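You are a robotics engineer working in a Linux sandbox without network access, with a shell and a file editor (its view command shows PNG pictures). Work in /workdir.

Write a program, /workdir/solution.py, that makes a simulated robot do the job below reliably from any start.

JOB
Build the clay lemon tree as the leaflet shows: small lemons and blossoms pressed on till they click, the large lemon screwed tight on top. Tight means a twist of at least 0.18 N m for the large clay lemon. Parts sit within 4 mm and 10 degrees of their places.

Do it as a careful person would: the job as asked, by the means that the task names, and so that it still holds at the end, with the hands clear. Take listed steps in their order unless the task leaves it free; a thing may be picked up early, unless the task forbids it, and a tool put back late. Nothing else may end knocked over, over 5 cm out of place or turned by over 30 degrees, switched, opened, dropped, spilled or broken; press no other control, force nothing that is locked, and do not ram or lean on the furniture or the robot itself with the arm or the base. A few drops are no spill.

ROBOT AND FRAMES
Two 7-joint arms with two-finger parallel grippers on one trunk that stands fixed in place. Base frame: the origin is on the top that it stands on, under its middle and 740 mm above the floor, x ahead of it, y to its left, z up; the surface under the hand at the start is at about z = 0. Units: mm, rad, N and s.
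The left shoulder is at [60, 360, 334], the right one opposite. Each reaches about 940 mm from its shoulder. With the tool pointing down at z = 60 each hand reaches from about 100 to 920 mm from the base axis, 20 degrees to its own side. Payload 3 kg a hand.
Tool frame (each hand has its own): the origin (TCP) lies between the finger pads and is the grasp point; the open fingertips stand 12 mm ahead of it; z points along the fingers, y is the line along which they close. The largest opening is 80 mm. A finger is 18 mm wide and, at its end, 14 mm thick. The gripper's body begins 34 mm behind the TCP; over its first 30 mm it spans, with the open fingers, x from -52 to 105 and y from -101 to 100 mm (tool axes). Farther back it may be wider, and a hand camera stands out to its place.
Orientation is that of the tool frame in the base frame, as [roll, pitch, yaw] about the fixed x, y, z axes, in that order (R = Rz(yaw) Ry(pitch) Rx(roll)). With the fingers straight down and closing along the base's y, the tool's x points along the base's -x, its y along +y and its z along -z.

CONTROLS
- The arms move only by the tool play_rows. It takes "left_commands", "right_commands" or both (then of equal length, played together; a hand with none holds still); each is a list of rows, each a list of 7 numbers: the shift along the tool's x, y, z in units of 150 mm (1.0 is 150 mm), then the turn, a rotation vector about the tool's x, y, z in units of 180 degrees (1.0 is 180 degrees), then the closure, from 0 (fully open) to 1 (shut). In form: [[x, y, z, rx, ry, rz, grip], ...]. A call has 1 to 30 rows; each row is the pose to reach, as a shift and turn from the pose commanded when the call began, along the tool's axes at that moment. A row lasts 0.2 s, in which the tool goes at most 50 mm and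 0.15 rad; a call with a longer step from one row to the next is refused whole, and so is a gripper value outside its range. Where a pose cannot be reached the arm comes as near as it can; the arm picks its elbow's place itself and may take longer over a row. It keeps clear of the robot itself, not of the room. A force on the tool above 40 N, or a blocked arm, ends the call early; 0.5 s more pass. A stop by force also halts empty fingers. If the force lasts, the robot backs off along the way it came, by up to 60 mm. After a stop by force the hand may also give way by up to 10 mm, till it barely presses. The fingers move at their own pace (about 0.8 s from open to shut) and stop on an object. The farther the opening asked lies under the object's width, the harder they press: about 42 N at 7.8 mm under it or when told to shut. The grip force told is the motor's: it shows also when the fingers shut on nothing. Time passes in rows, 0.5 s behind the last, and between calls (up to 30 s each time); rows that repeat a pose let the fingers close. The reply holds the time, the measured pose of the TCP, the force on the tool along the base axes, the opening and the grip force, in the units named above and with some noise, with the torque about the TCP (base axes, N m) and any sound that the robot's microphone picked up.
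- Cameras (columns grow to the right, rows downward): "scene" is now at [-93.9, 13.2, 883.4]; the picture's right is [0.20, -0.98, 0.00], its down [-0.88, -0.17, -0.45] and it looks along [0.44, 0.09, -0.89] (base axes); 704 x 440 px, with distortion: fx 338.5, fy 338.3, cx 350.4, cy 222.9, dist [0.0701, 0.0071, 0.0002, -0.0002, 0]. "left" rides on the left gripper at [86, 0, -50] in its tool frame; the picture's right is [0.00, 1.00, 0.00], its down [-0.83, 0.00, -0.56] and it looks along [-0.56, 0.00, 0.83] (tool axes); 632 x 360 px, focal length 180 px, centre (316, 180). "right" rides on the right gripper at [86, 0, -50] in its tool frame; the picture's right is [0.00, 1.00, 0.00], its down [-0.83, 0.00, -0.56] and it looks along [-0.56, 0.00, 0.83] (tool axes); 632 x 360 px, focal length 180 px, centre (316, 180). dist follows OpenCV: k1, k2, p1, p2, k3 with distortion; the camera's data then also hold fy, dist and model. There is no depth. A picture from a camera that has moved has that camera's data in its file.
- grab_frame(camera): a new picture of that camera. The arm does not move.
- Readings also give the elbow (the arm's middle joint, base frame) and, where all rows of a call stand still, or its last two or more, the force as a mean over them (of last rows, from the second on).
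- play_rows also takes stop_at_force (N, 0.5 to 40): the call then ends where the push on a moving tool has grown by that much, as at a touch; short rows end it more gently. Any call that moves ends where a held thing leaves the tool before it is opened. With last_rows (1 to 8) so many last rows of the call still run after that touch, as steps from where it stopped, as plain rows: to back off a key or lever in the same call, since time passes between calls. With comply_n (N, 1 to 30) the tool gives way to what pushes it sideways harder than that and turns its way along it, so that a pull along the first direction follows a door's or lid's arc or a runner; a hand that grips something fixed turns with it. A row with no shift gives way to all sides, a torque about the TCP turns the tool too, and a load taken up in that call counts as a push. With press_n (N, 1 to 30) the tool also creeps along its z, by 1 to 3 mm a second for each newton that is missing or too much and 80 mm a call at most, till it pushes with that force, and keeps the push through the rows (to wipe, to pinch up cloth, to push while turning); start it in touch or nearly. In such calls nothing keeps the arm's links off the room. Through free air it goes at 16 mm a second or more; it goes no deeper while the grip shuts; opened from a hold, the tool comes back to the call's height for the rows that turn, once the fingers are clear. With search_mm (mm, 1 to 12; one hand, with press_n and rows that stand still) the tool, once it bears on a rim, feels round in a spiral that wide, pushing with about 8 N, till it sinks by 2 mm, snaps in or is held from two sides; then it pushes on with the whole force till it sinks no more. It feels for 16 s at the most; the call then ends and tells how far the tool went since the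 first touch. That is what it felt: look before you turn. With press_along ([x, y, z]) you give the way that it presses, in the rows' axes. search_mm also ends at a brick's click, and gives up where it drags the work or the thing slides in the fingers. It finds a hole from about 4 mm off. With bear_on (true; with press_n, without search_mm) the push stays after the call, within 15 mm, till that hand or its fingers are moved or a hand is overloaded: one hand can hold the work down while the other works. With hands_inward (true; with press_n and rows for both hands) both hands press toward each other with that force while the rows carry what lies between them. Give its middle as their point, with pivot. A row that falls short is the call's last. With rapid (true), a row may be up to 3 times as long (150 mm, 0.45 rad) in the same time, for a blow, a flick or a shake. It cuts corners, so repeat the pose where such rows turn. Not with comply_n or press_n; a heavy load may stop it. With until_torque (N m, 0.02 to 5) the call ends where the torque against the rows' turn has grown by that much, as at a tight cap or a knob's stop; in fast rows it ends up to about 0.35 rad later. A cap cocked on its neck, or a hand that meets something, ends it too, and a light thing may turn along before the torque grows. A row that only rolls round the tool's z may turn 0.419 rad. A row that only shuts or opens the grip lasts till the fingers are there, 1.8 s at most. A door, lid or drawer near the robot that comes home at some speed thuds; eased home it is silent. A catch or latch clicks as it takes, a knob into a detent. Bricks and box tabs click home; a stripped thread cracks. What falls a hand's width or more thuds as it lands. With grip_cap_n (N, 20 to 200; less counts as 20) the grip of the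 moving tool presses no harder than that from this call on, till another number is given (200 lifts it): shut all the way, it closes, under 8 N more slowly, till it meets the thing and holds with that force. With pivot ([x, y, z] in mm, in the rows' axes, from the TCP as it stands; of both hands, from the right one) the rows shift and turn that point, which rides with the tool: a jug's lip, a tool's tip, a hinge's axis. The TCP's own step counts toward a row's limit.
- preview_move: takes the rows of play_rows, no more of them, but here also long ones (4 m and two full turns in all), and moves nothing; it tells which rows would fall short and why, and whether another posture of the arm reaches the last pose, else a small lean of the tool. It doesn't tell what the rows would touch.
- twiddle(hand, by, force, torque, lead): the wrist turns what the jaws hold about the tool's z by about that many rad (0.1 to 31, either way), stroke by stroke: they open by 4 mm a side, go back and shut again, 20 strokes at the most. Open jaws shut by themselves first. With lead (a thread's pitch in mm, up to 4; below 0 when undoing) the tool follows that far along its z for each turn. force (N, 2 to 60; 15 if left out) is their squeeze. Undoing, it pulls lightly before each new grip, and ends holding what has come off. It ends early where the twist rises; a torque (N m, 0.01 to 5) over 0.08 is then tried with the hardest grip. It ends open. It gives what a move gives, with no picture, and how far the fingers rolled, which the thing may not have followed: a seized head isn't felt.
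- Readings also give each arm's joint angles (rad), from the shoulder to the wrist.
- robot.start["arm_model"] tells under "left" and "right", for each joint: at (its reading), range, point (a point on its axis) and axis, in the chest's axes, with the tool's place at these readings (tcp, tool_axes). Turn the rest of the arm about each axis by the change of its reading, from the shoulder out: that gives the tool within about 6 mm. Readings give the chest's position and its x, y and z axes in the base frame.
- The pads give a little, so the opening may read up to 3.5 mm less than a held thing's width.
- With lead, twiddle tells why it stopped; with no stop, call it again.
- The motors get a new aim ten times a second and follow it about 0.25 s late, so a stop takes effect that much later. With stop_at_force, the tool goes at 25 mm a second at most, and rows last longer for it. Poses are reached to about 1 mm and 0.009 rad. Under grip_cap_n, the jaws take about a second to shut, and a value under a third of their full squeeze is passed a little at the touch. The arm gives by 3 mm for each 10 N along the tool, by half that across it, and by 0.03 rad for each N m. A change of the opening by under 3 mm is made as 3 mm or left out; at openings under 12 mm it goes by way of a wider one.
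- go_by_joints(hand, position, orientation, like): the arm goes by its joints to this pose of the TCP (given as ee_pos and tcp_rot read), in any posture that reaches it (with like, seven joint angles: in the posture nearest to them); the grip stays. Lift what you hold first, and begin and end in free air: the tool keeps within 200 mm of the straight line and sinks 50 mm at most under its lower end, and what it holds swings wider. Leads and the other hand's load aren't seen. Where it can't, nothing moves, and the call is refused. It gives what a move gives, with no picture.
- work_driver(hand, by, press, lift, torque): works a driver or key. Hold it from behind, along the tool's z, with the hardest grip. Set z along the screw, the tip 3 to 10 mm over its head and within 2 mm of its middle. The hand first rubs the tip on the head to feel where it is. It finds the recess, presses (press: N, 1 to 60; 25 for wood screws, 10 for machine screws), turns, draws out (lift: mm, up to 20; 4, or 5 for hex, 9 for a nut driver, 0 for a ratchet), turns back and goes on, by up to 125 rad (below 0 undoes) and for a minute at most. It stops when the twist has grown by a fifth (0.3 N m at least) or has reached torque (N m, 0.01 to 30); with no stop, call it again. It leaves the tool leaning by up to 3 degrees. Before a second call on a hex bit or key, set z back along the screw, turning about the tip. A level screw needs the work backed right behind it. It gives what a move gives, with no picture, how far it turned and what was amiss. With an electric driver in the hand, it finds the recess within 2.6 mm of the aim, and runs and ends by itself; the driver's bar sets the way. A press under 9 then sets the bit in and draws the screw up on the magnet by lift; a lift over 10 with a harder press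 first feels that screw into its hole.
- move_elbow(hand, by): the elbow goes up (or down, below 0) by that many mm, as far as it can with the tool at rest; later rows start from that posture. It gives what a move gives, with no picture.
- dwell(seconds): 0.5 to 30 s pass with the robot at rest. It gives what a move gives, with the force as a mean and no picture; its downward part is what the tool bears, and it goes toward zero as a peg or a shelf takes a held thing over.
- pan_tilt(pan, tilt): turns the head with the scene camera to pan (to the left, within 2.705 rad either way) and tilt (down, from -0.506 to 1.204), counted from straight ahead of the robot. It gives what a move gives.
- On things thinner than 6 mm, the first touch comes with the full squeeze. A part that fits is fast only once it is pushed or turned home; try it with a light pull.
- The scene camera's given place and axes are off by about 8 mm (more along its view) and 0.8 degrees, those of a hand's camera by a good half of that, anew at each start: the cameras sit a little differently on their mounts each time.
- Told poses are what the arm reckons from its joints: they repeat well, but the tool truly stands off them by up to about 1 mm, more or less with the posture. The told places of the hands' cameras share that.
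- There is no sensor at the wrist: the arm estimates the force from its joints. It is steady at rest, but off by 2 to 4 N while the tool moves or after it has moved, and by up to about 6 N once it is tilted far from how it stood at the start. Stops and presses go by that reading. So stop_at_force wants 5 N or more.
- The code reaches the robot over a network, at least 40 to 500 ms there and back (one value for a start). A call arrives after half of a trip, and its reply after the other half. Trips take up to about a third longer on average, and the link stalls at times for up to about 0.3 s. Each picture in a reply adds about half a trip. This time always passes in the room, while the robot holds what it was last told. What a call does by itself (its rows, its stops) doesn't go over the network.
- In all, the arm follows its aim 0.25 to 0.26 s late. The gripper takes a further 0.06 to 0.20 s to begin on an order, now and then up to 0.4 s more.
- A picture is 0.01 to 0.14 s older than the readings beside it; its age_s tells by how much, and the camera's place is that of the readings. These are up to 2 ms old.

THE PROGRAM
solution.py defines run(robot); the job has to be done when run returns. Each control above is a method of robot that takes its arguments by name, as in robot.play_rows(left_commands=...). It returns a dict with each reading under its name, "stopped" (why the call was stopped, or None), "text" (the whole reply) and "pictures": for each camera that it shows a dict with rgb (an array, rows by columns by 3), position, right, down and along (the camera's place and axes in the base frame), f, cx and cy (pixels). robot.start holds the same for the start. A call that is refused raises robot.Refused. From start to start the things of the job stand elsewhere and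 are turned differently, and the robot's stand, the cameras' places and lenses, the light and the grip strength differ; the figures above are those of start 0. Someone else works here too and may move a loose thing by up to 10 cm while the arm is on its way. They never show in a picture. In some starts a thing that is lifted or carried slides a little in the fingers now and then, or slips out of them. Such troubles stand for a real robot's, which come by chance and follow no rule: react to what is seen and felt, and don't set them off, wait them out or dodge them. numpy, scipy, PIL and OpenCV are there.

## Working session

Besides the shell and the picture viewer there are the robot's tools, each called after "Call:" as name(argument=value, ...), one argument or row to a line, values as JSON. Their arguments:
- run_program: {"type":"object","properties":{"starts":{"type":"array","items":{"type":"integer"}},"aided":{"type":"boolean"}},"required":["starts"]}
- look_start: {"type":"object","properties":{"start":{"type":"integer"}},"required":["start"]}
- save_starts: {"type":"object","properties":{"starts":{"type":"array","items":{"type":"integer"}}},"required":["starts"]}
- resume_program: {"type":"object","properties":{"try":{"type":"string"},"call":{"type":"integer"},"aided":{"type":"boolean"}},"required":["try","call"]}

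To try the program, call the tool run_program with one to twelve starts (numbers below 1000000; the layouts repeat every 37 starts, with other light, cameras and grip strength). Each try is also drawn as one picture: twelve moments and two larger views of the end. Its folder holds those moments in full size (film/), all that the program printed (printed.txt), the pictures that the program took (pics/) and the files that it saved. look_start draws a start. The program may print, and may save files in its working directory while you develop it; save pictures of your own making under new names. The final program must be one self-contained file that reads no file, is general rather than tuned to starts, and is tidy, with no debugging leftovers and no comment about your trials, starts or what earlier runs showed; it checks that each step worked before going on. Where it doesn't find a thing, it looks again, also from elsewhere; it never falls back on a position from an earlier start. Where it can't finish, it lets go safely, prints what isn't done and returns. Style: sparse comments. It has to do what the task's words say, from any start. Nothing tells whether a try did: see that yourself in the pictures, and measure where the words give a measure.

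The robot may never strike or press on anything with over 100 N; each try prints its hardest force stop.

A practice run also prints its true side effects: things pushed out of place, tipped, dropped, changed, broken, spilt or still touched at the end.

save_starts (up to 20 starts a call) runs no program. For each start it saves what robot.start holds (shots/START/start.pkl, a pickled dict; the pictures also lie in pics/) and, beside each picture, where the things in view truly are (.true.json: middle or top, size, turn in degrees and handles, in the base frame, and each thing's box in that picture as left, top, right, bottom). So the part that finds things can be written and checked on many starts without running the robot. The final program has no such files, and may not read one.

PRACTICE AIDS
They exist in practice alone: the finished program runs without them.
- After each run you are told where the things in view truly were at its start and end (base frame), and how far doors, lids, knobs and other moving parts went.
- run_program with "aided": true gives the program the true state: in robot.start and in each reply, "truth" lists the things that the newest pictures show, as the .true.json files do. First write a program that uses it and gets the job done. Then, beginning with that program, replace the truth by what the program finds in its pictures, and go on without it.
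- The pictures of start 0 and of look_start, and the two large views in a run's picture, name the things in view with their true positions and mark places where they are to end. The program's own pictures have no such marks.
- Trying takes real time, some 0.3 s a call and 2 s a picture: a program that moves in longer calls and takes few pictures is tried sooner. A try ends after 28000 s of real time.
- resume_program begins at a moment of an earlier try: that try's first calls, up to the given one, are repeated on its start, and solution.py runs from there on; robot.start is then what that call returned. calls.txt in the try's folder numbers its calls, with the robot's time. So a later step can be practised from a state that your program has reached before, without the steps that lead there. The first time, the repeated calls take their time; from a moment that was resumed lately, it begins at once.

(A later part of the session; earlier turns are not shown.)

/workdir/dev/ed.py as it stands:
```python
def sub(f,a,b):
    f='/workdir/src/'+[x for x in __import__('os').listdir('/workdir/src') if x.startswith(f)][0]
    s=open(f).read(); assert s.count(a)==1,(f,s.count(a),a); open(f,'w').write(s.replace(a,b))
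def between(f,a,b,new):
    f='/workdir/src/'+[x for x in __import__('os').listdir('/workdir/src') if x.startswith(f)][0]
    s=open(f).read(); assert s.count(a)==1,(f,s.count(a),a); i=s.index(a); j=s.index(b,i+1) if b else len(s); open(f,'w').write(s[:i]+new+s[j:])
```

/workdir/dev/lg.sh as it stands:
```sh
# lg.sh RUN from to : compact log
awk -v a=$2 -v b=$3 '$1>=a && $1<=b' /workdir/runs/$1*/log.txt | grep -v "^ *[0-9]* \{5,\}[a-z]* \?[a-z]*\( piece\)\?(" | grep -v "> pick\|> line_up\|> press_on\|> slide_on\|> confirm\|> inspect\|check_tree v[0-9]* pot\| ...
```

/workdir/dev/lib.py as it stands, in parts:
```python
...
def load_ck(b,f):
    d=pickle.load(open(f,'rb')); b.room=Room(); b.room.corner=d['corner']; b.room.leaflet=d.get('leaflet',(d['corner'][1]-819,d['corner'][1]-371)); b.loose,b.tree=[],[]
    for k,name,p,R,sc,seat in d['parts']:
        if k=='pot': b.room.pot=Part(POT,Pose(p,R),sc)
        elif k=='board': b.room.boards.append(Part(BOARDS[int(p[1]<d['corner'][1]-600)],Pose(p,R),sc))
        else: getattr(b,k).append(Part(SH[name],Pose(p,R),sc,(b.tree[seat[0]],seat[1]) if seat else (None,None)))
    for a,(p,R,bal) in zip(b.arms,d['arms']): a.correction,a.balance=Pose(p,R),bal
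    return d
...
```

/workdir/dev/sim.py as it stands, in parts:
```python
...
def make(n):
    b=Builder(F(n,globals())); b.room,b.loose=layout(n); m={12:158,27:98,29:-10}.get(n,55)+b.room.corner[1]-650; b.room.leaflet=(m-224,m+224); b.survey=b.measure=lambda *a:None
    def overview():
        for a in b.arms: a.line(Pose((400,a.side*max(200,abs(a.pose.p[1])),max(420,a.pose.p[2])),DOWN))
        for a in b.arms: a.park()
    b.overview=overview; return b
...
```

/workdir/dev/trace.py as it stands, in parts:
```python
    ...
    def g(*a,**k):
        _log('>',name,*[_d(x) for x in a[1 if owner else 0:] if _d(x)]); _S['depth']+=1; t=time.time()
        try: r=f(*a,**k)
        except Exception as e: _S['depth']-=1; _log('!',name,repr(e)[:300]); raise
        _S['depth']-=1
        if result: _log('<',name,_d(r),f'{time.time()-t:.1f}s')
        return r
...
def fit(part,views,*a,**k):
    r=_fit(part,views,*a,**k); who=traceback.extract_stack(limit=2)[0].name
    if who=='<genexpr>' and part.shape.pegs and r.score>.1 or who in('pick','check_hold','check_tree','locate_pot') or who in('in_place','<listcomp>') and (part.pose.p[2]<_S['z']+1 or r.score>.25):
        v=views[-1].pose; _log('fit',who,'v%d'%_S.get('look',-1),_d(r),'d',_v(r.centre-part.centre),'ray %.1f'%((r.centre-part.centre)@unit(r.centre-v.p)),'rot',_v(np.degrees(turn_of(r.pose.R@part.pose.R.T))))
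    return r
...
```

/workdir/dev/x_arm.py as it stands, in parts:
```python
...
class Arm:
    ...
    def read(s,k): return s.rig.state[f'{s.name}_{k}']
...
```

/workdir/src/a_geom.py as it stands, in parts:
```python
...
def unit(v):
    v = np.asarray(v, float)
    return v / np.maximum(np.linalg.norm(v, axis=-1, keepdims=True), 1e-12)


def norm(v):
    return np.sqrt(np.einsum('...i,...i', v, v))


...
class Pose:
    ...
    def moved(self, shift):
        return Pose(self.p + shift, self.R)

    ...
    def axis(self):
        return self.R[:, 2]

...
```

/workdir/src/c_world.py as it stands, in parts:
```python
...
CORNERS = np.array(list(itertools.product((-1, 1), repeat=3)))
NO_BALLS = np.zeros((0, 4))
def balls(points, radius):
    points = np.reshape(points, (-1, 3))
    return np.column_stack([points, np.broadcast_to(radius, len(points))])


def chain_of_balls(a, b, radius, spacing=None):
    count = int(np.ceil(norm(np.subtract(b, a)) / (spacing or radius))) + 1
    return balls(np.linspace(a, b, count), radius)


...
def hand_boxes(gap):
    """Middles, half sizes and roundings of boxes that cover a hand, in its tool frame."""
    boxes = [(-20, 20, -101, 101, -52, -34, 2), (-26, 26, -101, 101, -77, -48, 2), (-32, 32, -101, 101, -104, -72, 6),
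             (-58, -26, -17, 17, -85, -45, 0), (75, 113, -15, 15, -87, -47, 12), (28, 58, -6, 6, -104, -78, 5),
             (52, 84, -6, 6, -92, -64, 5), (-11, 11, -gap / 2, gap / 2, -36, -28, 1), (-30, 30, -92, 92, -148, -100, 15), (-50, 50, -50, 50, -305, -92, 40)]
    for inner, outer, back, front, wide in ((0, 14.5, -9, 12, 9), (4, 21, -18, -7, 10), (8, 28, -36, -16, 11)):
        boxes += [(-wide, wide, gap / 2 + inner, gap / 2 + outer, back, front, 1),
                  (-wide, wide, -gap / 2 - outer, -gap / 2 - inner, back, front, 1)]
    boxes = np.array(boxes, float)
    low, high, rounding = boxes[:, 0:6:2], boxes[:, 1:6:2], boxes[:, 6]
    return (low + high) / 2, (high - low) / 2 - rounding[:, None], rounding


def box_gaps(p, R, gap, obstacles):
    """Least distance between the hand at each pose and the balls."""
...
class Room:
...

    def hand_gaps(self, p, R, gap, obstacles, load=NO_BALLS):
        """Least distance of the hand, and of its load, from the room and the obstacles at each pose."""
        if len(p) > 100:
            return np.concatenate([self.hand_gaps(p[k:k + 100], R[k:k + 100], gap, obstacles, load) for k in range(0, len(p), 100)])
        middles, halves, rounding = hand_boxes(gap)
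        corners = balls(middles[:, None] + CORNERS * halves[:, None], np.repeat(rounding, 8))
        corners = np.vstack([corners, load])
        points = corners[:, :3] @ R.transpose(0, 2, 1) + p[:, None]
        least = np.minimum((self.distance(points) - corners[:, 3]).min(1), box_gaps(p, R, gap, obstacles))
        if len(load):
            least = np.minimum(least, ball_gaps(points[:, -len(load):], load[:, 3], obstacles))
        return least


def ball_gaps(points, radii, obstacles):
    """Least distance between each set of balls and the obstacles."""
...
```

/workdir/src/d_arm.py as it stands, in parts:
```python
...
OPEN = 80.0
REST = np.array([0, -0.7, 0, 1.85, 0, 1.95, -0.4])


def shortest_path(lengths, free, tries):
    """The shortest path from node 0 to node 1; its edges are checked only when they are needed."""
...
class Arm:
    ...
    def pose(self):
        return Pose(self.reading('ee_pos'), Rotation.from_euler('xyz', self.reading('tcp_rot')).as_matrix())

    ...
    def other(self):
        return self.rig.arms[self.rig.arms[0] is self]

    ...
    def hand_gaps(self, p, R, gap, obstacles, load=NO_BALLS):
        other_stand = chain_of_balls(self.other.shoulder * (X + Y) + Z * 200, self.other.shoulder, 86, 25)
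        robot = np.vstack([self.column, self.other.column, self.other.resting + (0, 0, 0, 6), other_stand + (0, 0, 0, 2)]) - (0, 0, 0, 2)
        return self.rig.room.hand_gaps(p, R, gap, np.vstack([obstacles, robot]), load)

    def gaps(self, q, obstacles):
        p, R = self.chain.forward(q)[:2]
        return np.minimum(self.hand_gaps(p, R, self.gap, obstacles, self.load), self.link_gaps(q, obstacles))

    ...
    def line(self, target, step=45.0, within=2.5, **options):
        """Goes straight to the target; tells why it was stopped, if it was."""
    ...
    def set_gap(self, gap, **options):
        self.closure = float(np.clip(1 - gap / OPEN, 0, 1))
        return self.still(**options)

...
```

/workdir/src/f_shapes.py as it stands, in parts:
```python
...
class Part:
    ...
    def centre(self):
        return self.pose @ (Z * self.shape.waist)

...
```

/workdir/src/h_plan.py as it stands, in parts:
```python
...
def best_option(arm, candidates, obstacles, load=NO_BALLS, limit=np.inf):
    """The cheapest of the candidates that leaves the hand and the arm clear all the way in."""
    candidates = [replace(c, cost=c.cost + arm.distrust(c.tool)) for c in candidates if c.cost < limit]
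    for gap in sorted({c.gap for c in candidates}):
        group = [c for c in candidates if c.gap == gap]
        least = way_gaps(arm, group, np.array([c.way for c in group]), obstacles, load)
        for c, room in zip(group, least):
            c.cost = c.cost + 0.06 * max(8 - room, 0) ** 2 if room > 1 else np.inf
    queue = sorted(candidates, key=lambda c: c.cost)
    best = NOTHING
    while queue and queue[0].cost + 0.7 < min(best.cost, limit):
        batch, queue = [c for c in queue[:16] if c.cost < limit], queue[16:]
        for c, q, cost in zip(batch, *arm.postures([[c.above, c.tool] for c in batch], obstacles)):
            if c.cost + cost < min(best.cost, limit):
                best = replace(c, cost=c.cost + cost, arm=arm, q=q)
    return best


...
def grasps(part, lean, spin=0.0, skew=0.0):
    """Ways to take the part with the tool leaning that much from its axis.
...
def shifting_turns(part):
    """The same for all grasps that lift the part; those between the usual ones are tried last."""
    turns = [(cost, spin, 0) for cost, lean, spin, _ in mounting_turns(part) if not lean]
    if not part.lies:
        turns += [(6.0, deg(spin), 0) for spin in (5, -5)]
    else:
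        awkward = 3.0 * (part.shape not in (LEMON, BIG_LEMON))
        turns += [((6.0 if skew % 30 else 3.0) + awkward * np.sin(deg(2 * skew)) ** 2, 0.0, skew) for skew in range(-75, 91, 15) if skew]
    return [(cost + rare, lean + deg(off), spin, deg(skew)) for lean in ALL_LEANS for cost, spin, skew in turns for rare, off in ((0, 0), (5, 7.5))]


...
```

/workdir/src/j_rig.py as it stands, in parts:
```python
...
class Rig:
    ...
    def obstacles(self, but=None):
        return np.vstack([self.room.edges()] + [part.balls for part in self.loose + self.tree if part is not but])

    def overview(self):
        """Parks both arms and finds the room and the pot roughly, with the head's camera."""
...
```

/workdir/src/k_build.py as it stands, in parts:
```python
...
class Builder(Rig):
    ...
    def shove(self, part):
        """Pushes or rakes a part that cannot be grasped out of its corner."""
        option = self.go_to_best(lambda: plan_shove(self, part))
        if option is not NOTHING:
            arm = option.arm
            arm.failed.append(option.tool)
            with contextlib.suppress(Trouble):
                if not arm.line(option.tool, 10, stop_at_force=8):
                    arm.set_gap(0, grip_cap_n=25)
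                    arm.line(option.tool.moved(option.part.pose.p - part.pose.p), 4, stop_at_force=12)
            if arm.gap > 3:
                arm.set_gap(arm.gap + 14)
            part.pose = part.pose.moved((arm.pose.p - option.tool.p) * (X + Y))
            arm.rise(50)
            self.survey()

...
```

```bash
cd /workdir && sh dev/lg.sh 040_start65 455 640 170 | grep -v "REFUSED\|locate_pot\|survey" | head -50; echo; sh dev/lg.sh 040_start84 365 480 170 | grep -v "REFUSED\|locate_pot\|survey"| head -30
```

```text
 457 < inspect v74 blossom(167.7 -325.9 9.0) t0 s0.51 err(0.3 -0.1 0.5) dtilt -0
 457 > shove blossom(167.7 -325.9 9.0) t0 s0.51
 473 approach opt[left c18.8 (187 -341 29) z(-0.70 -0.29 -0.65) g80 lean49] FAILED
 491 approach opt[left c20.5 (189 -340 31) z(-0.47 -0.18 -0.86) g80 lean-29] FAILED
 508 approach opt[left c22.4 (159 -289 36) z(-0.79 -0.26 -0.56) g0 lean56] FAILED
 519 approach opt[left c23.6 (189 -339 32) z(-0.69 -0.43 -0.58) g80 lean54] FAILED
 526 approach opt[left c25.1 (186 -341 33) z(-0.53 -0.24 -0.82) g80 lean-35] 
 527 . l {saf: 8} (186.0 -342.2 33.7) F (-2 -1 -1) gap 80.0
 528 . l {grip_cap_n: 25} (186.5 -342.7 35.2) F (-2 -1 4) gap 6.1 the force on the tool passed its limit at 40 N (the readings are from after the stop)
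 529 . l {saf: 12} (189.0 -345.2 33.1) F (-2 -1 -0) gap 0.0 the held thing left the tool
 583 < inspect v85 blossom(136.5 -343.8 6.8) t68 s0.44 err(0.2 0.5 -0.7) dtilt 0
 583 > shove blossom(136.5 -343.8 6.8) t68 s0.44
 591 < inspect v87 blossom(136.5 -344.0 6.8) t68 s0.50 err(-0.0 0.6 -0.7) dtilt -0
 591 > shove blossom(136.5 -344.0 6.8) t68 s0.50
 599 < inspect v89 blossom(137.7 -343.6 6.8) t68 s0.49 err(-0.8 0.4 -0.7) dtilt 0
 599 > shove blossom(137.7 -343.6 6.8) t68 s0.49
 599 ! add Trouble(no grasp brings the blossom to the tree)
 599 > free_hands

 379 approach opt[left c25.9 (181 -333 34) z(-0.73 -0.37 -0.58) g80 lean55] FAILED
 383 approach opt[left c25.9 (167 -280 35) z(-0.57 -0.01 -0.82) g0 lean-34] 
 384 . l {saf: 8} (167.5 -280.0 34.3) F (-0 0 1) gap 0.0
 385 . l {grip_cap_n: 25} (167.7 -280.0 35.0) F (-0 0 1) gap 0.0
 386 . l {saf: 12} (211.3 -345.7 33.8) F (0 -0 0) gap 0.0
 442 < inspect v72 blossom(171.7 -378.3 23.8) t180 s0.50 err(-0.7 -0.7 -2.3) dtilt 0
 450 < inspect v74 blossom(172.1 -378.4 23.8) t180 s0.56 err(-1.1 -0.6 -2.3) dtilt 0 BAD
 454 approach opt[left c32.2 (177 -378 30) z(-0.61 0.00 -0.79) g31 lean142] 
 456 fit pick v75 blossom(172.3 -378.9 23.5) t180 s0.40 d (0.2 -0.3 -0.3) rot (0.3 0.0 0.5)
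 457 . l {saf: 8} (176.9 -378.4 29.3) F (-1 -0 1) gap 32.0
 458 . l {grip_cap_n: 25} (176.9 -378.4 29.2) F (-1 -0 1) gap 14.6
 459 > put_down left
 463 approach opt[left c19.6 (356 400 31) z(-0.51 -0.45 -0.73) g24 lean143] 
 465 truth held err(0.5 0.7 2.9) dtilt -0 BAD
 465 fit hold v76 blossom(350.6 396.0 74.6) t99 s0.56 d (-2.0 -1.3 -0.7) rot (-0.6 0.4 -0.2)
 466 . l {saf: 6} (355.7 400.4 33.6) F (0 0 -1) gap 14.6 touch
 478 < inspect v78 blossom(354.1 400.3 15.4) t68 s0.66 err(0.6 -0.2 0.7) dtilt 2
```

```bash
cd /workdir && for d in runs/0[23]*_start{28,10,47}; do echo $d; grep -h "approach" $d/log.txt 2>/dev/null | grep "(1[5-9][0-9] -3[0-4][0-9] [0-9][0-9])" | sed 's/ \+/ /g' | cut -c1-150; done; grep -h "approach" runs/040_start{65,84}/log.txt | grep "(1[5-9][0-9] -3[0-4][0-9] [0-9][0-9])" | sed 's/ \+/ /g' | cut -c1-150 | head -12; ls dev; cat dev/niche.py | head -40
```

```text
runs/036_start28
 354 approach opt[left c4.4 (183 -301 98) z(-0.21 -0.37 -0.91) x(0.5 0.8 -0.4) g80] FAILED
 382 approach opt[left c13.2 (172 -325 32) z(-0.72 -0.34 -0.61) x(-0.5 -0.3 0.8) g44 lean52] FAILED
 399 approach opt[left c14.8 (176 -327 33) z(-0.87 0.02 -0.50) x(-0.5 0.0 0.9) g44 lean60] FAILED
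 415 approach opt[left c18.0 (175 -324 33) z(-0.78 -0.37 -0.50) x(-0.5 -0.2 0.9) g44 lean60] FAILED
 422 approach opt[right c19.0 (175 -326 33) z(-0.86 -0.11 -0.50) x(-0.5 -0.1 0.9) g44 lean60] 
runs/028_start10
runs/031_start10
 258 approach opt[left c18.1 (170 -315 33) z(-0.81 -0.32 -0.50) x(-0.5 -0.2 0.9) g44 lean60] 
runs/032_start10
runs/033_start47
 350 approach opt[left c12.7 (170 -314 33) z(-0.77 -0.39 -0.50) x(-0.4 -0.2 0.9) g44 lean60] 
 374 approach opt[left c5.8 (183 -300 96) z(-0.21 -0.37 -0.91) x(0.5 0.8 -0.4) g80] FAILED
 473 approach opt[left c18.8 (187 -341 29) z(-0.70 -0.29 -0.65) x(-0.5 -0.4 0.7) g80 lean49] FAILED
 491 approach opt[left c20.5 (189 -340 31) z(-0.47 -0.18 -0.86) x(0.7 0.5 -0.5) g80 lean-29] FAILED
 519 approach opt[left c23.6 (189 -339 32) z(-0.69 -0.43 -0.58) x(-0.5 -0.3 0.8) g80 lean54] FAILED
 526 approach opt[left c25.1 (186 -341 33) z(-0.53 -0.24 -0.82) x(0.7 0.4 -0.6) g80 lean-35] 
 379 approach opt[left c25.9 (181 -333 34) z(-0.73 -0.37 -0.58) x(-0.5 -0.3 0.8) g80 lean55] FAILED
base.py
corr0.pkl
dbg.py
e1.py
e2.py
e3.py
e3r.py
e4r.py
e5.py
e_self.py
ed.py
fake.py
jt.py
lay
leafview.py
lg.sh
lib.py
mk.sh
mont.py
niche.py
par.sh
presses.py
reach.py
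show.py
sim.py
stats.py
sum.sh
t.py
t2.py
t3.py
t_board.py
t_cal.py
t_dim.py
t_dim2.py
t_dim3.py
t_find.py
t_find2.py
t_fing.py
t_flip.py
t_hold.py
t_hold2.py
t_kin.py
t_leaf.py
t_leaf0.py
t_lin.py
t_links.py
t_mos.py
t_pot.py
t_reach.py
t_self.py
t_signs.py
t_trunk.py
t_wall.py
topview.py
touch.py
trace.py
x_arm.py
x_niche.py
x_probe.py
x_probe2.py
x_refuse.py
x_rig.py
__name__='x'; exec(open('/workdir/dev/sim.py').read()); import builtins; P=builtins.print
def draw(b,extra=(),out='/tmp/m.png',c=(160,-270),S=3.2,W=760):
    im=np.full((W,W,3),255,np.uint8)
    def px(p): return (int(W/2-(p[1]-c[1])*S),int(W/2-(p[0]-c[0])*S))
    for bd in b.room.boards:
        h=bd.shape.half; cv2.polylines(im,[np.int32([px(bd.pose@(sx*h[0],sy*h[1],0)) for sx,sy in((1,1),(1,-1),(-1,-1),(-1,1))])],True,(0,120,200),2)
        for k in bd.balls: cv2.circle(im,px(k),int(k[3]*S),(0,120,200),-1)
    for r in (62,72,96): cv2.circle(im,px((60,-360)),int(r*S),(100,100,100),1)
    for p in b.loose:
        for col,pts in p.shape.pieces:
            cv2.polylines(im,[cv2.convexHull(np.int32([px(q) for q in p.pose@pts]))],True,{'green':(0,150,0),'white':(200,0,0)}.get(col,(0,200,200)),1)
    for t,gap in extra:
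        m,h,r=hand_boxes(gap)
        for i in list(range(-6,0))+[0,3,4]: cv2.polylines(im,[cv2.convexHull(np.int32([px(q) for q in t@(m[i]+CORNERS*(h[i]+r[i]))]))],True,(0,0,255),1)
    cv2.imwrite(out,im)
```

```bash
cd /workdir && cat dev/x_probe.py | head -50; cat > /tmp/a.py <<'E'
exec(open('/workdir/dev/niche.py').read())
b=make(28); arm=b.arms[1]
for p,z,x,ok in [((170,-315,33),(-.81,-.32,-.5),(-.47,-.18,.866),1),((170,-314,33),(-.77,-.39,-.5),(-.445,-.225,.866),1),((175,-326,33),(-.86,-.11,-.5),(-.496,-.063,.866),1),((176,-327,33),(-.87,.02,-.5),(-.5,.01,.866),0),((175,-324,33),(-.78,-.37,-.5),(-.45,-.21,.866),0),((172,-325,32),(-.72,-.34,-.61),(-.55,-.26,.79),0)]:
    z=unit(z); y=unit(np.cross(z,x)); R=np.column_stack([np.cross(y,z),y,z])
    for up in (0,25,50):
        pp=np.array(p,float)+Z*up; g=[box_gaps(pp[None],R[None],44,k[None])[0] for k in arm.column]; k=np.argmin(g)
        cam=Pose(pp,R)@(CORNERS*(18,13,18)+(94,0,-67))
        P(ok,p,up,round(g[k]+2,1),arm.column[k].round(),'cam min r',norm(cam[:,:2]-(60,-360)).min().round(1),'z',cam[norm(cam[:,:2]-(60,-360)).argmin(),2].round())
E
python3 /tmp/a.py
```

```text
def run(robot):
    import pickle,re
    b=Builder(robot); b.overview(); rnd=np.random.default_rng(0); out=[]
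    foot=b.arms[0].shoulder*(X+Y)
    def axis_gap(T,gap):
        m,h,r=hand_boxes(gap); loc=(np.vstack([np.linspace(foot+Z*z,foot+Z*z-X*100,6) for z in range(0,140,20)])-T.p)@T.R
        return (box_distance(loc[:,None]-m,h)-r).min()
    for arm in b.arms:
        arm.set_gap(56)
        for yaw0 in (0,0.8,1.6,2.4,3.1,-2.4,-1.6,-.8):
            T0=Pose((120 if arm.name=='left' else 170,130 if arm.name=='right' else 100,230),tool_axes(yaw0))
            try: arm.travel(T0)
            except Trouble as e: print(e); continue
            for k in range(30):
                out_=heading(rnd.uniform(-2.0,-1.2)); R=turn(np.cross(Z,out_+X*rnd.uniform(0,1))*rnd.uniform(-.1,.7))@turn(out_*rnd.normal(0,.15))@tool_axes(yaw0+rnd.uniform(-.5,.5))
                z=rnd.choice([20,30,65]); d=60; o=foot-X*rnd.uniform(0,110)
                while axis_gap(Pose(o+out_*d+Z*z,R),56)<145: d+=3
                now=arm.pose; poses=[Pose(o+out_*(d-2.5*i)+Z*z,R) for i in range(30)]
                rows=[[*(now.R.T@(T.p-now.p)/150).tolist(),*(turn_of(now.R.T@T.R)/np.pi).tolist(),arm.closure] for T in poses]
                try: t=robot.preview_move(**{arm.name+'_commands':rows})['text']
                except robot.Refused as e: t='REFUSED '+str(e)
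                out.append(dict(arm=arm.name,q=arm.q,p=[T.p for T in poses],R=R,text=t))
        arm.park()
    pickle.dump(out,open('probe.pkl','wb')); print(len(out))
1 (170, -315, 33) 0 4.8 [  60. -360.   35.  104.] cam min r 106.1 z 155.0
1 (170, -315, 33) 25 7.6 [  60. -360.   35.  104.] cam min r 106.1 z 180.0
1 (170, -315, 33) 50 10.2 [  60. -360.   93.   99.] cam min r 106.1 z 205.0
1 (170, -314, 33) 0 3.7 [  60. -360.   35.  104.] cam min r 105.3 z 154.0
1 (170, -314, 33) 25 6.5 [  60. -360.   35.  104.] cam min r 105.3 z 179.0
1 (170, -314, 33) 50 9.1 [  60. -360.   93.   99.] cam min r 105.3 z 204.0
1 (175, -326, 33) 0 2.3 [  60. -360.   35.  104.] cam min r 105.1 z 155.0
1 (175, -326, 33) 25 5.1 [  60. -360.   35.  104.] cam min r 105.1 z 180.0
1 (175, -326, 33) 50 7.7 [  60. -360.   93.   99.] cam min r 105.1 z 205.0
0 (176, -327, 33) 0 -0.9 [  60. -360.   35.  104.] cam min r 104.4 z 155.0
0 (176, -327, 33) 25 2.0 [  60. -360.   35.  104.] cam min r 104.4 z 180.0
0 (176, -327, 33) 50 4.5 [  60. -360.   93.   99.] cam min r 104.4 z 205.0
0 (175, -324, 33) 0 3.4 [  60. -360.   35.  104.] cam min r 105.7 z 154.0
0 (175, -324, 33) 25 6.2 [  60. -360.   35.  104.] cam min r 105.7 z 179.0
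0 (175, -324, 33) 50 8.8 [  60. -360.   93.   99.] cam min r 105.7 z 204.0
0 (172, -325, 32) 0 -5.3 [  60. -360.  135.   99.] cam min r 87.1 z 151.0
0 (172, -325, 32) 25 0.7 [  60. -360.  135.   99.] cam min r 87.1 z 176.0
0 (172, -325, 32) 50 5.7 [  60. -360.   72.   99.] cam min r 87.1 z 201.0
```

```bash
cd /workdir && cat dev/dbg.py; sh dev/lg.sh 040_start65 355 458 150 | grep "add\|inspect\|approach" ; sh dev/lg.sh 040_start84 330 380 150 | grep "add\|inspect\|approach"
```

```text
# run the planning sim; at the first 'no grasp' print why
__name__='x'; exec(open('/workdir/dev/sim.py').read()); import builtins; P=builtins.print
n=int(sys.argv[1]); b=make(n); f=f'/tmp/dbg{n}.pkl'
def dump(b,f,shape):
    pickle.dump(dict(corner=b.room.corner,leaflet=b.room.leaflet,shape=shape.name,arms=[(a.correction.p,a.correction.R,a.balance) for a in b.arms],
        parts=[(k,p.shape.name,p.pose.p,p.pose.R,p.score,(b.tree.index(p.seat[0]),p.seat[1]) if p.seat[0] else None) for k,ps in(('loose',b.loose),('tree',b.tree),('pot',[b.room.pot]),('board',b.room.boards)) for p in ps]),open(f,'wb'))
if os.path.exists(f) and not os.environ.get('NEW'): b.overview(); shape=SH[load_ck(b,f)['shape']]
else:
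    class Stop(Exception): pass
    _f=Builder.fetch
    def fetch(s,shape):
        try: return _f(s,shape)
        except Trouble: dump(s,f,shape); raise Stop(shape)
    Builder.fetch=fetch
    try: b.build(); P('ok',OUT); sys.exit()
    except Stop as e: shape=e.args[0]
    P(' '.join(OUT))
P('pot',b.room.pot.pose.p.round(),'tree',len(b.tree),'corner',b.room.corner.round())
for p in [p for p in b.loose if p.shape is shape]:
    P(p.shape.name,p.centre.round(),p.pose.axis.round(2),'near',[(o.shape.name,(o.centre-p.centre).round()[:2].tolist()) for o in b.loose if o is not p and norm(o.centre-p.centre)<70],'wall',b.room.wall_distance(p.centre[None]).round())
    obs=np.vstack([b.obstacles(p),p.balls-(0,0,0,4)])
    for lean,skew in itertools.product(ALL_LEANS,deg(eval(os.environ.get('SK','[0]')))):
        g=grasps(p,lean,0,skew)
        if not g: continue
        a=b.arms[0]; G=np.array([[b.room.hand_gaps(c.tool.p[None],c.tool.R[None],c.gap,balls(Z*2e3,0))[0]]+[box_gaps(c.tool.p[None],c.tool.R[None],c.gap,o)[0] for o in(np.vstack([k.column for k in b.arms])-(0,0,0,2),b.obstacles(p),p.balls-(0,0,0,4))] for c in g]); gp=G[G.min(1).argmax()]
        if gp.min()<-8: continue
        os_=[best_option(a,g,obs) for a in b.arms]; o=min(os_,key=lambda o:o.cost); pl=sh=-1
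        if o is not NOTHING:
            held=replace(p,pose=o.tool.inv()@o.part.pose); pl=best_option(o.arm,placings(held,b.goals(shape),o.width+8),b.obstacles(p),held.balls).cost
            sh=best_option(o.arm,placings(held,b.resting_goals(p),o.width+8),b.obstacles(p),held.balls).cost
        P('  ',round(np.degrees(lean)),round(np.degrees(skew)),'room/robot/obst/self',np.minimum(gp,99).round().astype(int),[round(float(o.cost),1) for o in os_],'mount',round(pl,1),'shift',round(sh,1))
 374 approach opt[left c5.8 (183 -300 96) z(-0.21 -0.37 -0.91) g80] FAILED
 378 < inspect v60 blossom(168.0 -326.2 9.0) t0 s0.49 err(0.0 0.2 0.5) dtilt -0
 387 < inspect v62 blossom(168.2 -326.3 9.0) t0 s0.49 err(-0.2 0.3 0.5) dtilt -0
 395 < inspect v64 sl(220.1 -294.0 9.0) t0 s0.76 err(-0.1 0.0 0.2) dtilt -0
 399 approach opt[left c4.5 (220 -294 28) z(-0.43 0.25 -0.87) g47 lean-30] 
 406 approach opt[left c3.4 (300 -240 28) z(-0.49 0.00 -0.87) g39 lean-29] 
 420 < inspect v68 blossom(167.7 -325.9 9.0) t0 s0.49 err(0.3 -0.1 0.5) dtilt -0
 428 < inspect v70 sl(220.0 -235.8 9.0) t0 s0.81 err(-0.0 -0.2 0.2) dtilt -0
 431 approach opt[left c5.5 (220 -236 28) z(-0.00 0.00 -1.00) g47 lean0] 
 441 approach opt[left c4.9 (465 405 20) z(-0.01 0.00 -1.00) g39 lean0] 
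 457 < inspect v74 blossom(167.7 -325.9 9.0) t0 s0.51 err(0.3 -0.1 0.5) dtilt -0
 335 > add blossom 10
 345 < inspect v56 blossom(163.4 -318.1 9.0) t0 s0.51 err(0.6 1.1 0.5) dtilt -0
 353 < inspect v58 blossom(163.5 -317.9 9.0) t0 s0.49 err(0.5 0.9 0.5) dtilt -0
 361 < inspect v60 blossom(163.5 -318.1 9.0) t0 s0.50 err(0.5 1.1 0.5) dtilt -0
 379 approach opt[left c25.9 (181 -333 34) z(-0.73 -0.37 -0.58) g80 lean55] FAILED
```

```bash
cd /workdir && cat > dev/why.py <<'E'
# why.py RUN ck x y : grasp table for the loose part nearest x,y
import sys; A=sys.argv[1:]
exec(open('/workdir/dev/niche.py').read())
run=sorted(glob.glob('/workdir/runs/'+A[0]+'*'))[0]; b=make(int(run.split('start')[1])%37); b.overview(); load_ck(b,f'{run}/ck{A[1]}.pkl')
p=min(b.loose,key=lambda p:norm(p.centre[:2]-np.float64(A[2:4]))); shape=p.shape
P(p.shape.name,p.centre.round(),p.pose.axis.round(2),'near',[(o.shape.name,(o.centre-p.centre).round()[:2].tolist()) for o in b.loose if o is not p and norm(o.centre-p.centre)<90])
if os.environ.get('ALONE'): b.loose=[o for o in b.loose if o is p or norm(o.centre-p.centre)>130]
obs=np.vstack([b.obstacles(p),p.balls-(0,0,0,4)])
for cost,lean,spin,skew in sorted(shifting_turns(p),key=lambda t:t[1:]):
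    g=grasps(p,lean,spin,skew)
    if not g: continue
    G=np.array([[b.room.hand_gaps(c.tool.p[None],c.tool.R[None],c.gap,balls(Z*2e3,0))[0]]+[box_gaps(c.tool.p[None],c.tool.R[None],c.gap,o)[0] for o in(np.vstack([k.column for k in b.arms])-(0,0,0,2),b.obstacles(p),p.balls-(0,0,0,4))] for c in g]); gp=G[G.min(1).argmax()]
    if gp.min()<float(os.environ.get('M',0)): continue
    P('  ',np.degrees([lean,spin,skew]).round(),'room/robot/obst/self',np.minimum(gp,99).round().astype(int),[round(float(best_option(a,g,obs).cost),1) for a in b.arms],g[G.min(1).argmax()].tool.axis.round(2))
E
ALONE=1 python3 dev/why.py 040_start65 10 168 -326;  python3 dev/why.py 040_start84 10 164 -318
```

```text
blossom [ 167. -327.   27.] [-0.01  0.01  1.  ] near [('small lemon', [52.0, 32.0])]
blossom [ 163. -318.   30.] [0.04 0.03 1.  ] near []
   [52. -9.  0.] room/robot/obst/self [ 3  2  0 11] [inf, inf] [-0.78 -0.26 -0.57]
   [52. -5.  0.] room/robot/obst/self [ 3  2  1 11] [7.4, 13.9] [-0.76 -0.32 -0.57]
   [52.  0.  0.] room/robot/obst/self [ 3  2  3 12] [6.9, 13.4] [-0.73 -0.38 -0.57]
   [52.  5.  0.] room/robot/obst/self [ 3  1  4 11] [inf, inf] [-0.7  -0.44 -0.57]
```

```bash
cd /workdir && grep -h -o "(-5[0-9], -2[0-9], -1[0-9], 1[0-9], -8[0-9], -4[0-9], [0-9]*)" runs/03[67]_start{28,29}/*.py 2>/dev/null | head -2; ls runs/036_start28 | head -30; python3 - <<'E'
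exec(open('dev/ed.py').read())
sub('c',"(-58, -26, -17, 17, -85, -45, 0)","(-53, -26, -17, 17, -85, -47, 4)")
sub('d',"""        return self.rig.room.hand_gaps(p, R, gap, np.vstack([obstacles, robot]), load)
""","""        guard = ball_gaps(p[:, None] + GUARD @ R.transpose(0, 2, 1), np.zeros(len(GUARD)), robot)
        return np.minimum(guard, self.rig.room.hand_gaps(p, R, gap, np.vstack([obstacles, robot]), load))
""")
sub('d',"""REST = np.array([0, -0.7, 0, 1.85, 0, 1.95, -0.4])
""","""REST = np.array([0, -0.7, 0, 1.85, 0, 1.95, -0.4])
# Points just behind the hand that the robot also keeps clear of itself.
GUARD = np.array(list(itertools.product([-58], (-17, 0, 17), (-45, -85))))
""")
E
ALONE=1 python3 dev/why.py 040_start65 10 168 -326;  python3 dev/why.py 040_start84 10 164 -318
```

```text
(-53, -26, -17, 17, -85, -47, 0)
(-53, -26, -17, 17, -85, -47, 0)
calls.txt
ck1.pkl
ck10.pkl
ck11.pkl
ck12.pkl
ck13.pkl
ck14.pkl
ck15.pkl
ck16.pkl
ck17.pkl
ck18.pkl
ck2.pkl
ck3.pkl
ck4.pkl
ck5.pkl
ck6.pkl
ck7.pkl
ck8.pkl
ck9.pkl
film
film.png
log.txt
pics
printed.txt
solution.py
v
blossom [ 167. -327.   27.] [-0.01  0.01  1.  ] near [('small lemon', [52.0, 32.0])]
   [60. -9.  0.] room/robot/obst/self [2 2 1 6] [inf, inf] [-0.85 -0.13 -0.51]
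   [60.  0.  0.] room/robot/obst/self [1 2 0 6] [inf, inf] [-0.82 -0.26 -0.5 ]
   [60.  5.  0.] room/robot/obst/self [2 3 1 6] [inf, inf] [-0.8  -0.34 -0.5 ]
   [60.  9.  0.] room/robot/obst/self [2 2 2 6] [7.2, 12.2] [-0.77 -0.39 -0.5 ]
blossom [ 163. -318.   30.] [0.04 0.03 1.  ] near []
   [-30.  -9.   0.] room/robot/obst/self [10  2  2 11] [inf, inf] [-0.51 -0.18 -0.84]
   [-30.  -5.   0.] room/robot/obst/self [10  2  2 11] [inf, inf] [-0.5  -0.22 -0.84]
   [-30.   0.   0.] room/robot/obst/self [10  1  2 12] [inf, inf] [-0.48 -0.26 -0.84]
   [52. -9.  0.] room/robot/obst/self [10  2  0 11] [inf, inf] [-0.78 -0.26 -0.57]
   [52. -5.  0.] room/robot/obst/self [10  2  1 11] [7.4, 13.9] [-0.76 -0.32 -0.57]
   [52.  0.  0.] room/robot/obst/self [10  2  3 12] [6.9, 13.4] [-0.73 -0.38 -0.57]
   [52.  5.  0.] room/robot/obst/self [10  1  4 11] [inf, inf] [-0.7  -0.44 -0.57]
```

```bash
cd /workdir && python3 - <<'E'
exec(open('dev/ed.py').read())
between('d',"    def hand_gaps(self, p, R, gap, obstacles, load=NO_BALLS):","    def gaps(self",'''    def hand_gaps(self, p, R, gap, obstacles, load=NO_BALLS):
        """The zone that the robot guards around itself is known only roughly, so its rim counts as a tight fit."""
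        other_stand = chain_of_balls(self.other.shoulder * (X + Y) + Z * 200, self.other.shoulder, 88, 25)
        zone, outer = np.vstack([self.column, self.other.column, self.other.resting + (0, 0, 0, 6), other_stand]), np.vstack([GUARD, load])
        own = np.minimum(box_gaps(p, R, gap, zone), ball_gaps(p[:, None] + outer[:, :3] @ R.transpose(0, 2, 1), outer[:, 3], zone))
        return np.minimum(np.interp(own, (-100, -6, 0, 1000), (-93, 1, 2, 1002)), self.rig.room.hand_gaps(p, R, gap, obstacles, load))

''')
sub('d',"GUARD = np.array(list(itertools.product([-58], (-17, 0, 17), (-45, -85))))","GUARD = balls(list(itertools.product([-58], (-17, 0, 17), (-45, -85))), 0)")
sub('h',"c.cost + 0.06 * max(8 - room, 0) ** 2 if room > 1","c.cost + 0.06 * max(8 - room, 0) ** 2 + 8 * max(2 - room, 0) if room > 1")
E
sed -i "s/^if os.environ.get('ALONE')/if len(A)>4: p.pose=Pose(np.float64(A[2:5]),swing(p.pose.axis,Z)@p.pose.R)\nif os.environ.get('ALONE')/" dev/why.py
M=-4 ALONE=1 python3 dev/why.py 040_start65 10 167.7 -325.9 9 | grep -v "inf, inf";  M=-4 python3 dev/why.py 040_start84 10 163.5 -318 9| grep -v "inf, inf"; cat src/f_shapes.py
```

```text
blossom [ 167. -327.   27.] [-0.01  0.01  1.  ] near [('small lemon', [52.0, 32.0])]
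   [52. -9.  0.] room/robot/obst/self [11 -3  2 11] [13.9, 21.2] [-0.78 -0.12 -0.61]
   [52.  9.  0.] room/robot/obst/self [11 -3  2 11] [14.0, 21.2] [-0.71 -0.35 -0.61]
   [52. 18.  0.] room/robot/obst/self [11 -3  5 11] [14.1, 21.6] [-0.65 -0.46 -0.61]
   [60. -9.  0.] room/robot/obst/self [3 3 1 6] [15.3, 20.1] [-0.86 -0.13 -0.5 ]
   [60.  5.  0.] room/robot/obst/self [2 2 1 6] [12.9, 17.8] [-0.8  -0.33 -0.5 ]
   [60.  9.  0.] room/robot/obst/self [3 3 2 6] [6.7, 11.6] [-0.77 -0.39 -0.5 ]
   [60. 18.  0.] room/robot/obst/self [ 3 -1  4  6] [11.6, 16.5] [-0.7 -0.5 -0.5]
blossom [ 163. -318.   30.] [0.04 0.03 1.  ] near []
   [60.  0.  0.] room/robot/obst/self [ 2  3  2 12] [9.5, 14.4] [-0.77 -0.39 -0.5 ]
   [60.  5.  0.] room/robot/obst/self [ 2  1  3 11] [8.1, 13.1] [-0.73 -0.46 -0.5 ]
   [60.  9.  0.] room/robot/obst/self [ 2 -1  4 11] [10.6, 15.6] [-0.7  -0.51 -0.5 ]

# ---------------------------------------------------------------- the parts' shapes

def lathe(profile, at=(0, 0, 0), sides=24):
    a = np.arange(sides) * 2 * np.pi / sides
    return np.array([(r * np.cos(t), r * np.sin(t), z) for r, z in profile for t in a]) + at


def oval(radius, half_length, middle, low, high, rings=15):
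    z = middle - half_length * np.cos(np.linspace(*np.arccos(np.clip((middle - np.array([low, high])) / half_length, -1, 1)), rings))
    return lathe(zip(radius * np.sqrt(np.maximum(1 - ((z - middle) / half_length) ** 2, 0)), z), sides=32)


def brick(low, high):
    return np.array(list(itertools.product(*zip(low, high))), float)


def spun(points, a):
    return np.asarray(points, float) @ turn(Z * a).T


@dataclass(eq=False)
class Shape:
    """A part in its own frame: the origin is the mouth of its hole, z is its axis."""
    name: str
    pieces: list
    balls: np.ndarray
    waist: float = 0.0
    width: float = 0.0
    height: float = 0.0
    tilts: tuple = (0,)
    pegs: list = field(default_factory=list)

    def __post_init__(self):
        self.points = np.vstack([points for _, points in self.pieces])
        self.half = np.abs(self.points).max(0)


def lemon_shape(name, width, length, waist, height, nub, hole):
    pieces = [('yellow', oval(width / 2, length / 2, waist, 0, waist + length / 2)),
              ('yellow', lathe([(nub * 1.2, height - nub * 1.6), (nub * 0.85, height - nub * 0.6), (nub * 0.4, height)], sides=12)),
              ('dark', lathe([(hole, 0)], sides=12))]
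    cover = np.vstack([balls(Z * waist, width / 2), balls([Z * (waist + k * length / 6) for k in (-1, 1)], width * 0.43),
                       balls(Z * (height - nub), nub)])
    return Shape(name, pieces, cover, waist, width, height, (0, 85))


def trunk_shape(name, height):
    rims = balls(lathe([(8, 3), (8, height - 3)], sides=8), 3.5)
    pieces = [('brown', lathe([(10.7, 0), (10.7, height)]))] + [('dark', lathe([(6.2, z)], sides=16)) for z in (0, height)]
    return Shape(name, pieces, np.vstack([chain_of_balls(Z * 10.5, Z * max(height - 10.5, 10.5), 11, 5), rims]), height / 2, 22, height, (0, 90))


def blossom_shape(socket=7.4, neck=11.9, top=20.9, reach=15.2, lobe=5.3, eye=3.9):
    pieces = [('green', lathe([(socket - 1, 0), (socket, 1.5), (socket, neck)])),
              ('white', lathe([(socket, neck), (10, top - 1.5), (10, top)])), ('yellow', oval(eye, 3.0, top, top, top + 2.9, 4))]
    petals = [heading((k + 0.5) * 2 * np.pi / 5) * (reach - lobe) for k in range(5)]
    pieces += [('white', np.vstack([lathe([(lobe, top - 1.5), (lobe, top)], at, 12), lathe([(socket / 2, neck)], unit(at) * socket / 2, 6)]))
               for at in petals]
    cover = np.vstack([balls(Z * 7, 7.5), balls(Z * 15, 8), balls(np.add(petals, Z * 18), 5)])
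    return Shape('blossom', pieces, cover, top - 1.5, 28, 21, (0, 68, 180))


def branch_shape(name, arms, leaves, leaf, hub=(12.6, 18.0), cup=(8.1, 9.0), twig=(3.3, 6.3)):
    """Arms: colour, bearing, radius, peg radius and peg top. Leaf: root, tip, half width and height."""
    pieces, cover, pegs = [('brown', lathe([(hub[0], 0), hub]))], [balls(lathe([(7, 9)], sides=6), 8)], []
    for colour, bearing, radius, thick, top in arms:
        at = heading(bearing) * radius
        pieces += [('brown', spun(brick((hub[0], -twig[0], 1), (radius - cup[0], twig[0], twig[1])), bearing)),
                   (colour, lathe([(cup[0], 0), cup], at)),
                   (colour, lathe([(thick, cup[1]), (thick, top - 1.5), (thick - 1, top)], at, 12))]
        cover += [chain_of_balls(unit(at) * 16 + Z * 4, at + Z * 4, 4, 8), balls(at + Z * 4, 8.5), balls(at + Z * (top - 3), 3.5)]
        pegs.append((colour, at + Z * cup[1]))
    root, tip, half, z = leaf
    along = np.linspace(0, 1, 13)
    blade = np.array([(root + (tip - root) * k, side * half * np.sin(np.pi * k ** 0.85) ** 0.85, z) for k in along for side in (-1, 1)])
    for bearing in leaves:
        pieces.append(('green', spun(blade, bearing)))
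        cover.append(balls(spun(np.vstack([blade[2:-1], blade[4:-4:2] * (1, 0, 1)]), bearing), 2.5))
    return Shape(name, pieces, np.vstack(cover), hub[1] - 4, 2 * hub[0], hub[1], pegs=pegs)


def pot_shape(rim=53.7, skirt=51.5, soil=45.9, rod=3.9, shoulder=183.5, tip=2.7, top=POT_TOP):
    pieces = [('blue', brick((-rim, -rim, skirt), (rim, rim, top))), ('soil', brick((-soil, -soil, top), (soil, soil, top + 0.2))),
              ('steel', brick((-rod, -rod, top), (rod, rod, shoulder))),
              ('steel', lathe([(tip, shoulder + 3), (tip, ROD_TOP - 1), (tip - 1, ROD_TOP)], sides=12))]
    corners = [np.array([a * (rim - 3), b * (rim - 3), top - 4]) for a, b in ((1, 1), (1, -1), (-1, -1), (-1, 1))]
    cover = [chain_of_balls(corner, end, 5, 8) for i, corner in enumerate(corners) for end in (corners[i - 1], corner * (X + Y))]
    cover += [chain_of_balls(Z * top, Z * (shoulder - 3), 5.7), chain_of_balls(Z * shoulder, Z * (ROD_TOP - 3), 3.5)]
    return Shape('pot', pieces, np.vstack(cover))


def board_shape(half, pegs, thick):
    """The origin lies on the table; pegs are given from the middle."""
    cover = np.vstack([chain_of_balls((x, y, BOARD_TOP + 2), (x, y, BOARD_TOP + 8), thick) for x, y in pegs])
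    return Shape('board', [('wood', brick((-half[0], -half[1], 0), (*half, BOARD_TOP)))], cover)


QUARTERS = np.arange(4) * np.pi / 2
LEMON = lemon_shape('small lemon', 31, 42.2, 19.3, 43.6, 5.2, 4.4)
BIG_LEMON = lemon_shape('large lemon', 42, 56.5, 27.6, 60, 7.4, 3.8)
LONG_TRUNK, SHORT_TRUNK = trunk_shape('long trunk piece', 36), trunk_shape('short trunk piece', 18)
BLOSSOM = blossom_shape()
BIG_BRANCH = branch_shape('large branch', [('white', a, 74, 2.5, 20) for a in QUARTERS] + [('yellow', a + np.pi / 4, 70, 3.5, 20) for a in QUARTERS],
                          (np.arange(8) + 0.5) * np.pi / 4, (24.2, 92.6, 11.8, 2.7))
SMALL_BRANCH = branch_shape('small branch', [('yellow', a, 46, 3.5, 20) for a in QUARTERS], QUARTERS + np.pi / 4, (11.2, 65, 13, 2.9))
POT = pot_shape()
POT_BODY = brick((-48, -48, 0), (48, 48, 50))
BOARDS = [board_shape((144.5, 120), [(-112.5, y) for y in (87, 29, -29, -87)], 4.0),
          board_shape((144.5, 129), [(x, y) for x in (-116.5, -58.5, -0.5, 57.5) for y in (86, 28, -30, -88) if x < -50 or y > 0], 3.0)]
TRUNKS, FRUIT = (LONG_TRUNK, SHORT_TRUNK), (LEMON, BLOSSOM)
KIT = {BIG_BRANCH: 1, SMALL_BRANCH: 1, BIG_LEMON: 1, LEMON: 8, BLOSSOM: 4, LONG_TRUNK: 2, SHORT_TRUNK: 1}


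@dataclass(eq=False)
class Part:
    shape: Shape
    pose: Pose
    score: float = 0.0
    seat: tuple = (None, None)

    @property
    def centre(self):
        return self.pose @ (Z * self.shape.waist)

    @property
    def balls(self):
        return place_balls(self.pose, self.shape.balls)

    @property
    def tilt(self):
        return angle(self.pose.axis, Z)

    @property
    def flipped(self):
        return replace(self, pose=self.pose @ Pose(Z * 2 * self.shape.waist, DOWN))

    @property
    def lies(self):
        return abs(self.pose.axis[2]) < 0.7
```

```bash
cd /workdir && python3 - <<'E'
exec(open('dev/ed.py').read())
sub('h',"for rare, off in ((0, 0), (5, 7.5))]","for rare, off in ((0, 0), (5, 5), (5, 10))]")
sub('k',"""                    arm.set_gap(0, grip_cap_n=25)
                    arm.line(option.tool.moved(option""","""                    arm.set_gap(min(option.gap, 0.7 * part.shape.width), grip_cap_n=25)
                    arm.line(option.tool.moved(option""")
E
M=-4 ALONE=1 python3 dev/why.py 040_start65 10 167.7 -325.9 9 | grep -v "inf, inf" | grep "55"; sh dev/lg.sh 040_start49 474 481 150 | grep -v "REFUSED";  sh dev/lg.sh 040_start49 812 838 170 | grep -v "REFUSED"; grep "check_tree v[0-9]* pot" runs/040_start49/log.txt | sed 's/ \+/ /g' | awk '$1==481 || ($1>810 && $1<840)' | cut -c1-150
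```

```text
   [-35.   0.   0.] room/robot/obst/self [5 4 2 6] [12.3, inf] [-0.55 -0.17 -0.82]
   [55. -9.  0.] room/robot/obst/self [10  2  2  6] [9.5, 16.0] [-0.81 -0.12 -0.57]
   [55.  5.  0.] room/robot/obst/self [10  3  1  6] [16.2, 22.9] [-0.76 -0.31 -0.57]
   [55.  9.  0.] room/robot/obst/self [10  2  2  6] [6.7, 13.1] [-0.73 -0.37 -0.57]
   [55. 18.  0.] room/robot/obst/self [10 -2  5  6] [12.3, 18.9] [-0.67 -0.48 -0.57]
 474 . r {saf: 8} (336.8 444.3 15.9) F (1 -1 -0) gap 38.0
 475 . r {grip_cap_n: 25} (336.7 444.3 16.0) F (1 -1 -0) gap 20.9
 479 approach opt[right c0.6 (333 50 180) z(-0.58 -0.65 -0.50) g30 lean-60] 
 481 truth held err(-0.2 -0.3 0.2) dtilt 1
 481 fit hold v81 long trunk(328.6 46.9 223.6) t1 s0.68 d (-1.0 -0.2 -0.3) rot (-0.2 -0.3 0.2)
 481 fit <genexpr> v81 LB(335.6 57.8 95.1) t6 s0.11 d (-0.4 -0.4 0.0) rot (-3.8 5.4 1.5)
 481 fit <genexpr> v81 LB(334.6 60.4 95.2) t11 s0.15 d (-0.7 -0.4 0.0) rot (6.3 8.9 -5.9)
 481 fit <genexpr> v81 LB(335.0 56.8 95.3) t11 s0.18 d (-0.5 -0.3 0.1) rot (-8.0 7.8 4.1)
 481 ! line_up Trouble(the tree has been moved)
 481 ! slide_on Trouble(the tree has been moved)
 481 ! add Trouble(the tree has been moved)
 481 > free_hands
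 481 > put_down right
 812 . r {saf: 7} (335.9 50.5 224.4) F (0 -0 3) gap 41.9 touch
 813 . r {press_n: 8} (336.0 50.6 224.4) F (-0 -1 9) gap 41.9
 814 . r {press_n: 9, search_mm: 4} (330.8 46.5 216.1) F (-1 1 5) gap 41.8 went: [-5.1, -4.1, -8.4] it sank and bears again, or is held from two sides
 815 . r {saf: 20} (330.4 46.3 252.1) F (-1 -1 2) gap 41.8
 817 approach opt[right c0.1 (336 50 216) z(-0.57 -0.65 -0.50) g51 lean-60] 
 819 truth held 
 819 fit hold v137 large lemon(330.2 48.8 227.2) t0 s0.25 d (-6.6 -2.2 2.6) rot (-0.0 -0.1 -0.1)
 819 fit <genexpr> v137 SB(331.1 48.3 151.8) t2 s0.35 d (0.3 -0.5 -0.1) rot (0.5 1.5 -0.1)
 819 fit <genexpr> v137 SB(331.1 48.2 151.8) t1 s0.34 d (0.2 -0.6 -0.1) rot (0.2 1.4 -8.8)
 819 fit <genexpr> v137 SB(330.0 49.1 151.9) t4 s0.30 d (-0.4 -0.2 -0.1) rot (2.7 3.1 5.0)
 821 . r {saf: 6} (336.3 50.5 224.1) F (0 2 3) gap 41.8 touch
 822 . r {saf: 7} (336.5 50.6 224.0) F (-0 2 4) gap 41.8 touch
 823 . r {press_n: 8} (336.6 50.7 224.0) F (-1 0 9) gap 41.8
 824 . r {press_n: 9, search_mm: 4} (333.5 49.6 217.7) F (0 -1 4) gap 41.8 went: [-3.1, -1.1, -6.1] it sank and bears again, or is held from two sides
 828 fit <genexpr> v138 SB(329.7 47.1 150.9) t1 s0.35 d (0.5 0.2 -0.9) rot (-0.6 -0.1 0.8)
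 828 fit <genexpr> v138 SB(329.7 47.4 151.1) t1 s0.34 d (0.5 0.4 -0.7) rot (-0.6 -0.4 -7.7)
 828 fit <genexpr> v138 SB(329.7 47.1 151.0) t2 s0.34 d (0.6 0.1 -0.8) rot (-0.2 0.1 9.6)
 828 fit in_place v138 large lemon(331.3 48.6 188.0) t3 s0.51 d (-4.6 -1.7 -0.8) rot (2.3 -2.2 -0.8)
 828 fit in_place v138 large lemon(329.3 51.0 190.3) t8 s0.25 d (-3.8 -1.5 -5.7) rot (6.8 3.7 1.5)
 835 fit in_place v140 large lemon(332.6 45.1 188.6) t4 s0.63 d (-3.8 -3.2 -0.2) rot (-2.1 -3.2 1.2)
 835 fit in_place v140 large lemon(331.7 46.6 192.4) t3 s0.41 d (-2.3 -1.6 -3.5) rot (-2.2 1.7 0.5)
 835 > push_home large lemon(332.6 45.1 188.6) t4 s0.63
 838 approach opt[right c0.2 (331 46 216) z(0.06 -0.04 -1.00) g58 lean-0] 
 481 fit check_tree v81 pot(330.0 46.9 -0.8) t0 h-152 y77.5 s0.28 d (-0.1 0.1 0.0) ray -0.0 rot (-0.0 -0.0 -0.0)
 481 fit check_tree v81 pot(336.3 60.2 -0.8) t0 h-143 y82.2 s0.47 d (6.2 13.3 -0.0) ray -4.9 rot (-0.0 -0.0 4.7)
 819 fit check_tree v137 pot(336.7 50.5 -0.2) t0 h133 y77.9 s0.41 d (-0.0 0.0 0.0) ray -0.0 rot (-0.0 -0.0 -0.0)
 819 fit check_tree v137 pot(336.5 50.4 -0.2) t0 h132 y77.9 s0.43 d (-0.3 -0.1 0.0) ray 0.1 rot (-0.0 -0.0 0.0)
 828 fit check_tree v138 pot(336.7 50.5 -0.2) t0 h138 y77.9 s0.11 d (-0.0 -0.0 0.0) ray -0.0 rot (0.0 -0.0 -0.0)
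 828 fit check_tree v138 pot(334.8 49.2 -0.2) t0 h134 y77.7 s0.41 d (-1.9 -1.3 0.0) ray 0.8 rot (0.0 -0.0 -0.2)
```

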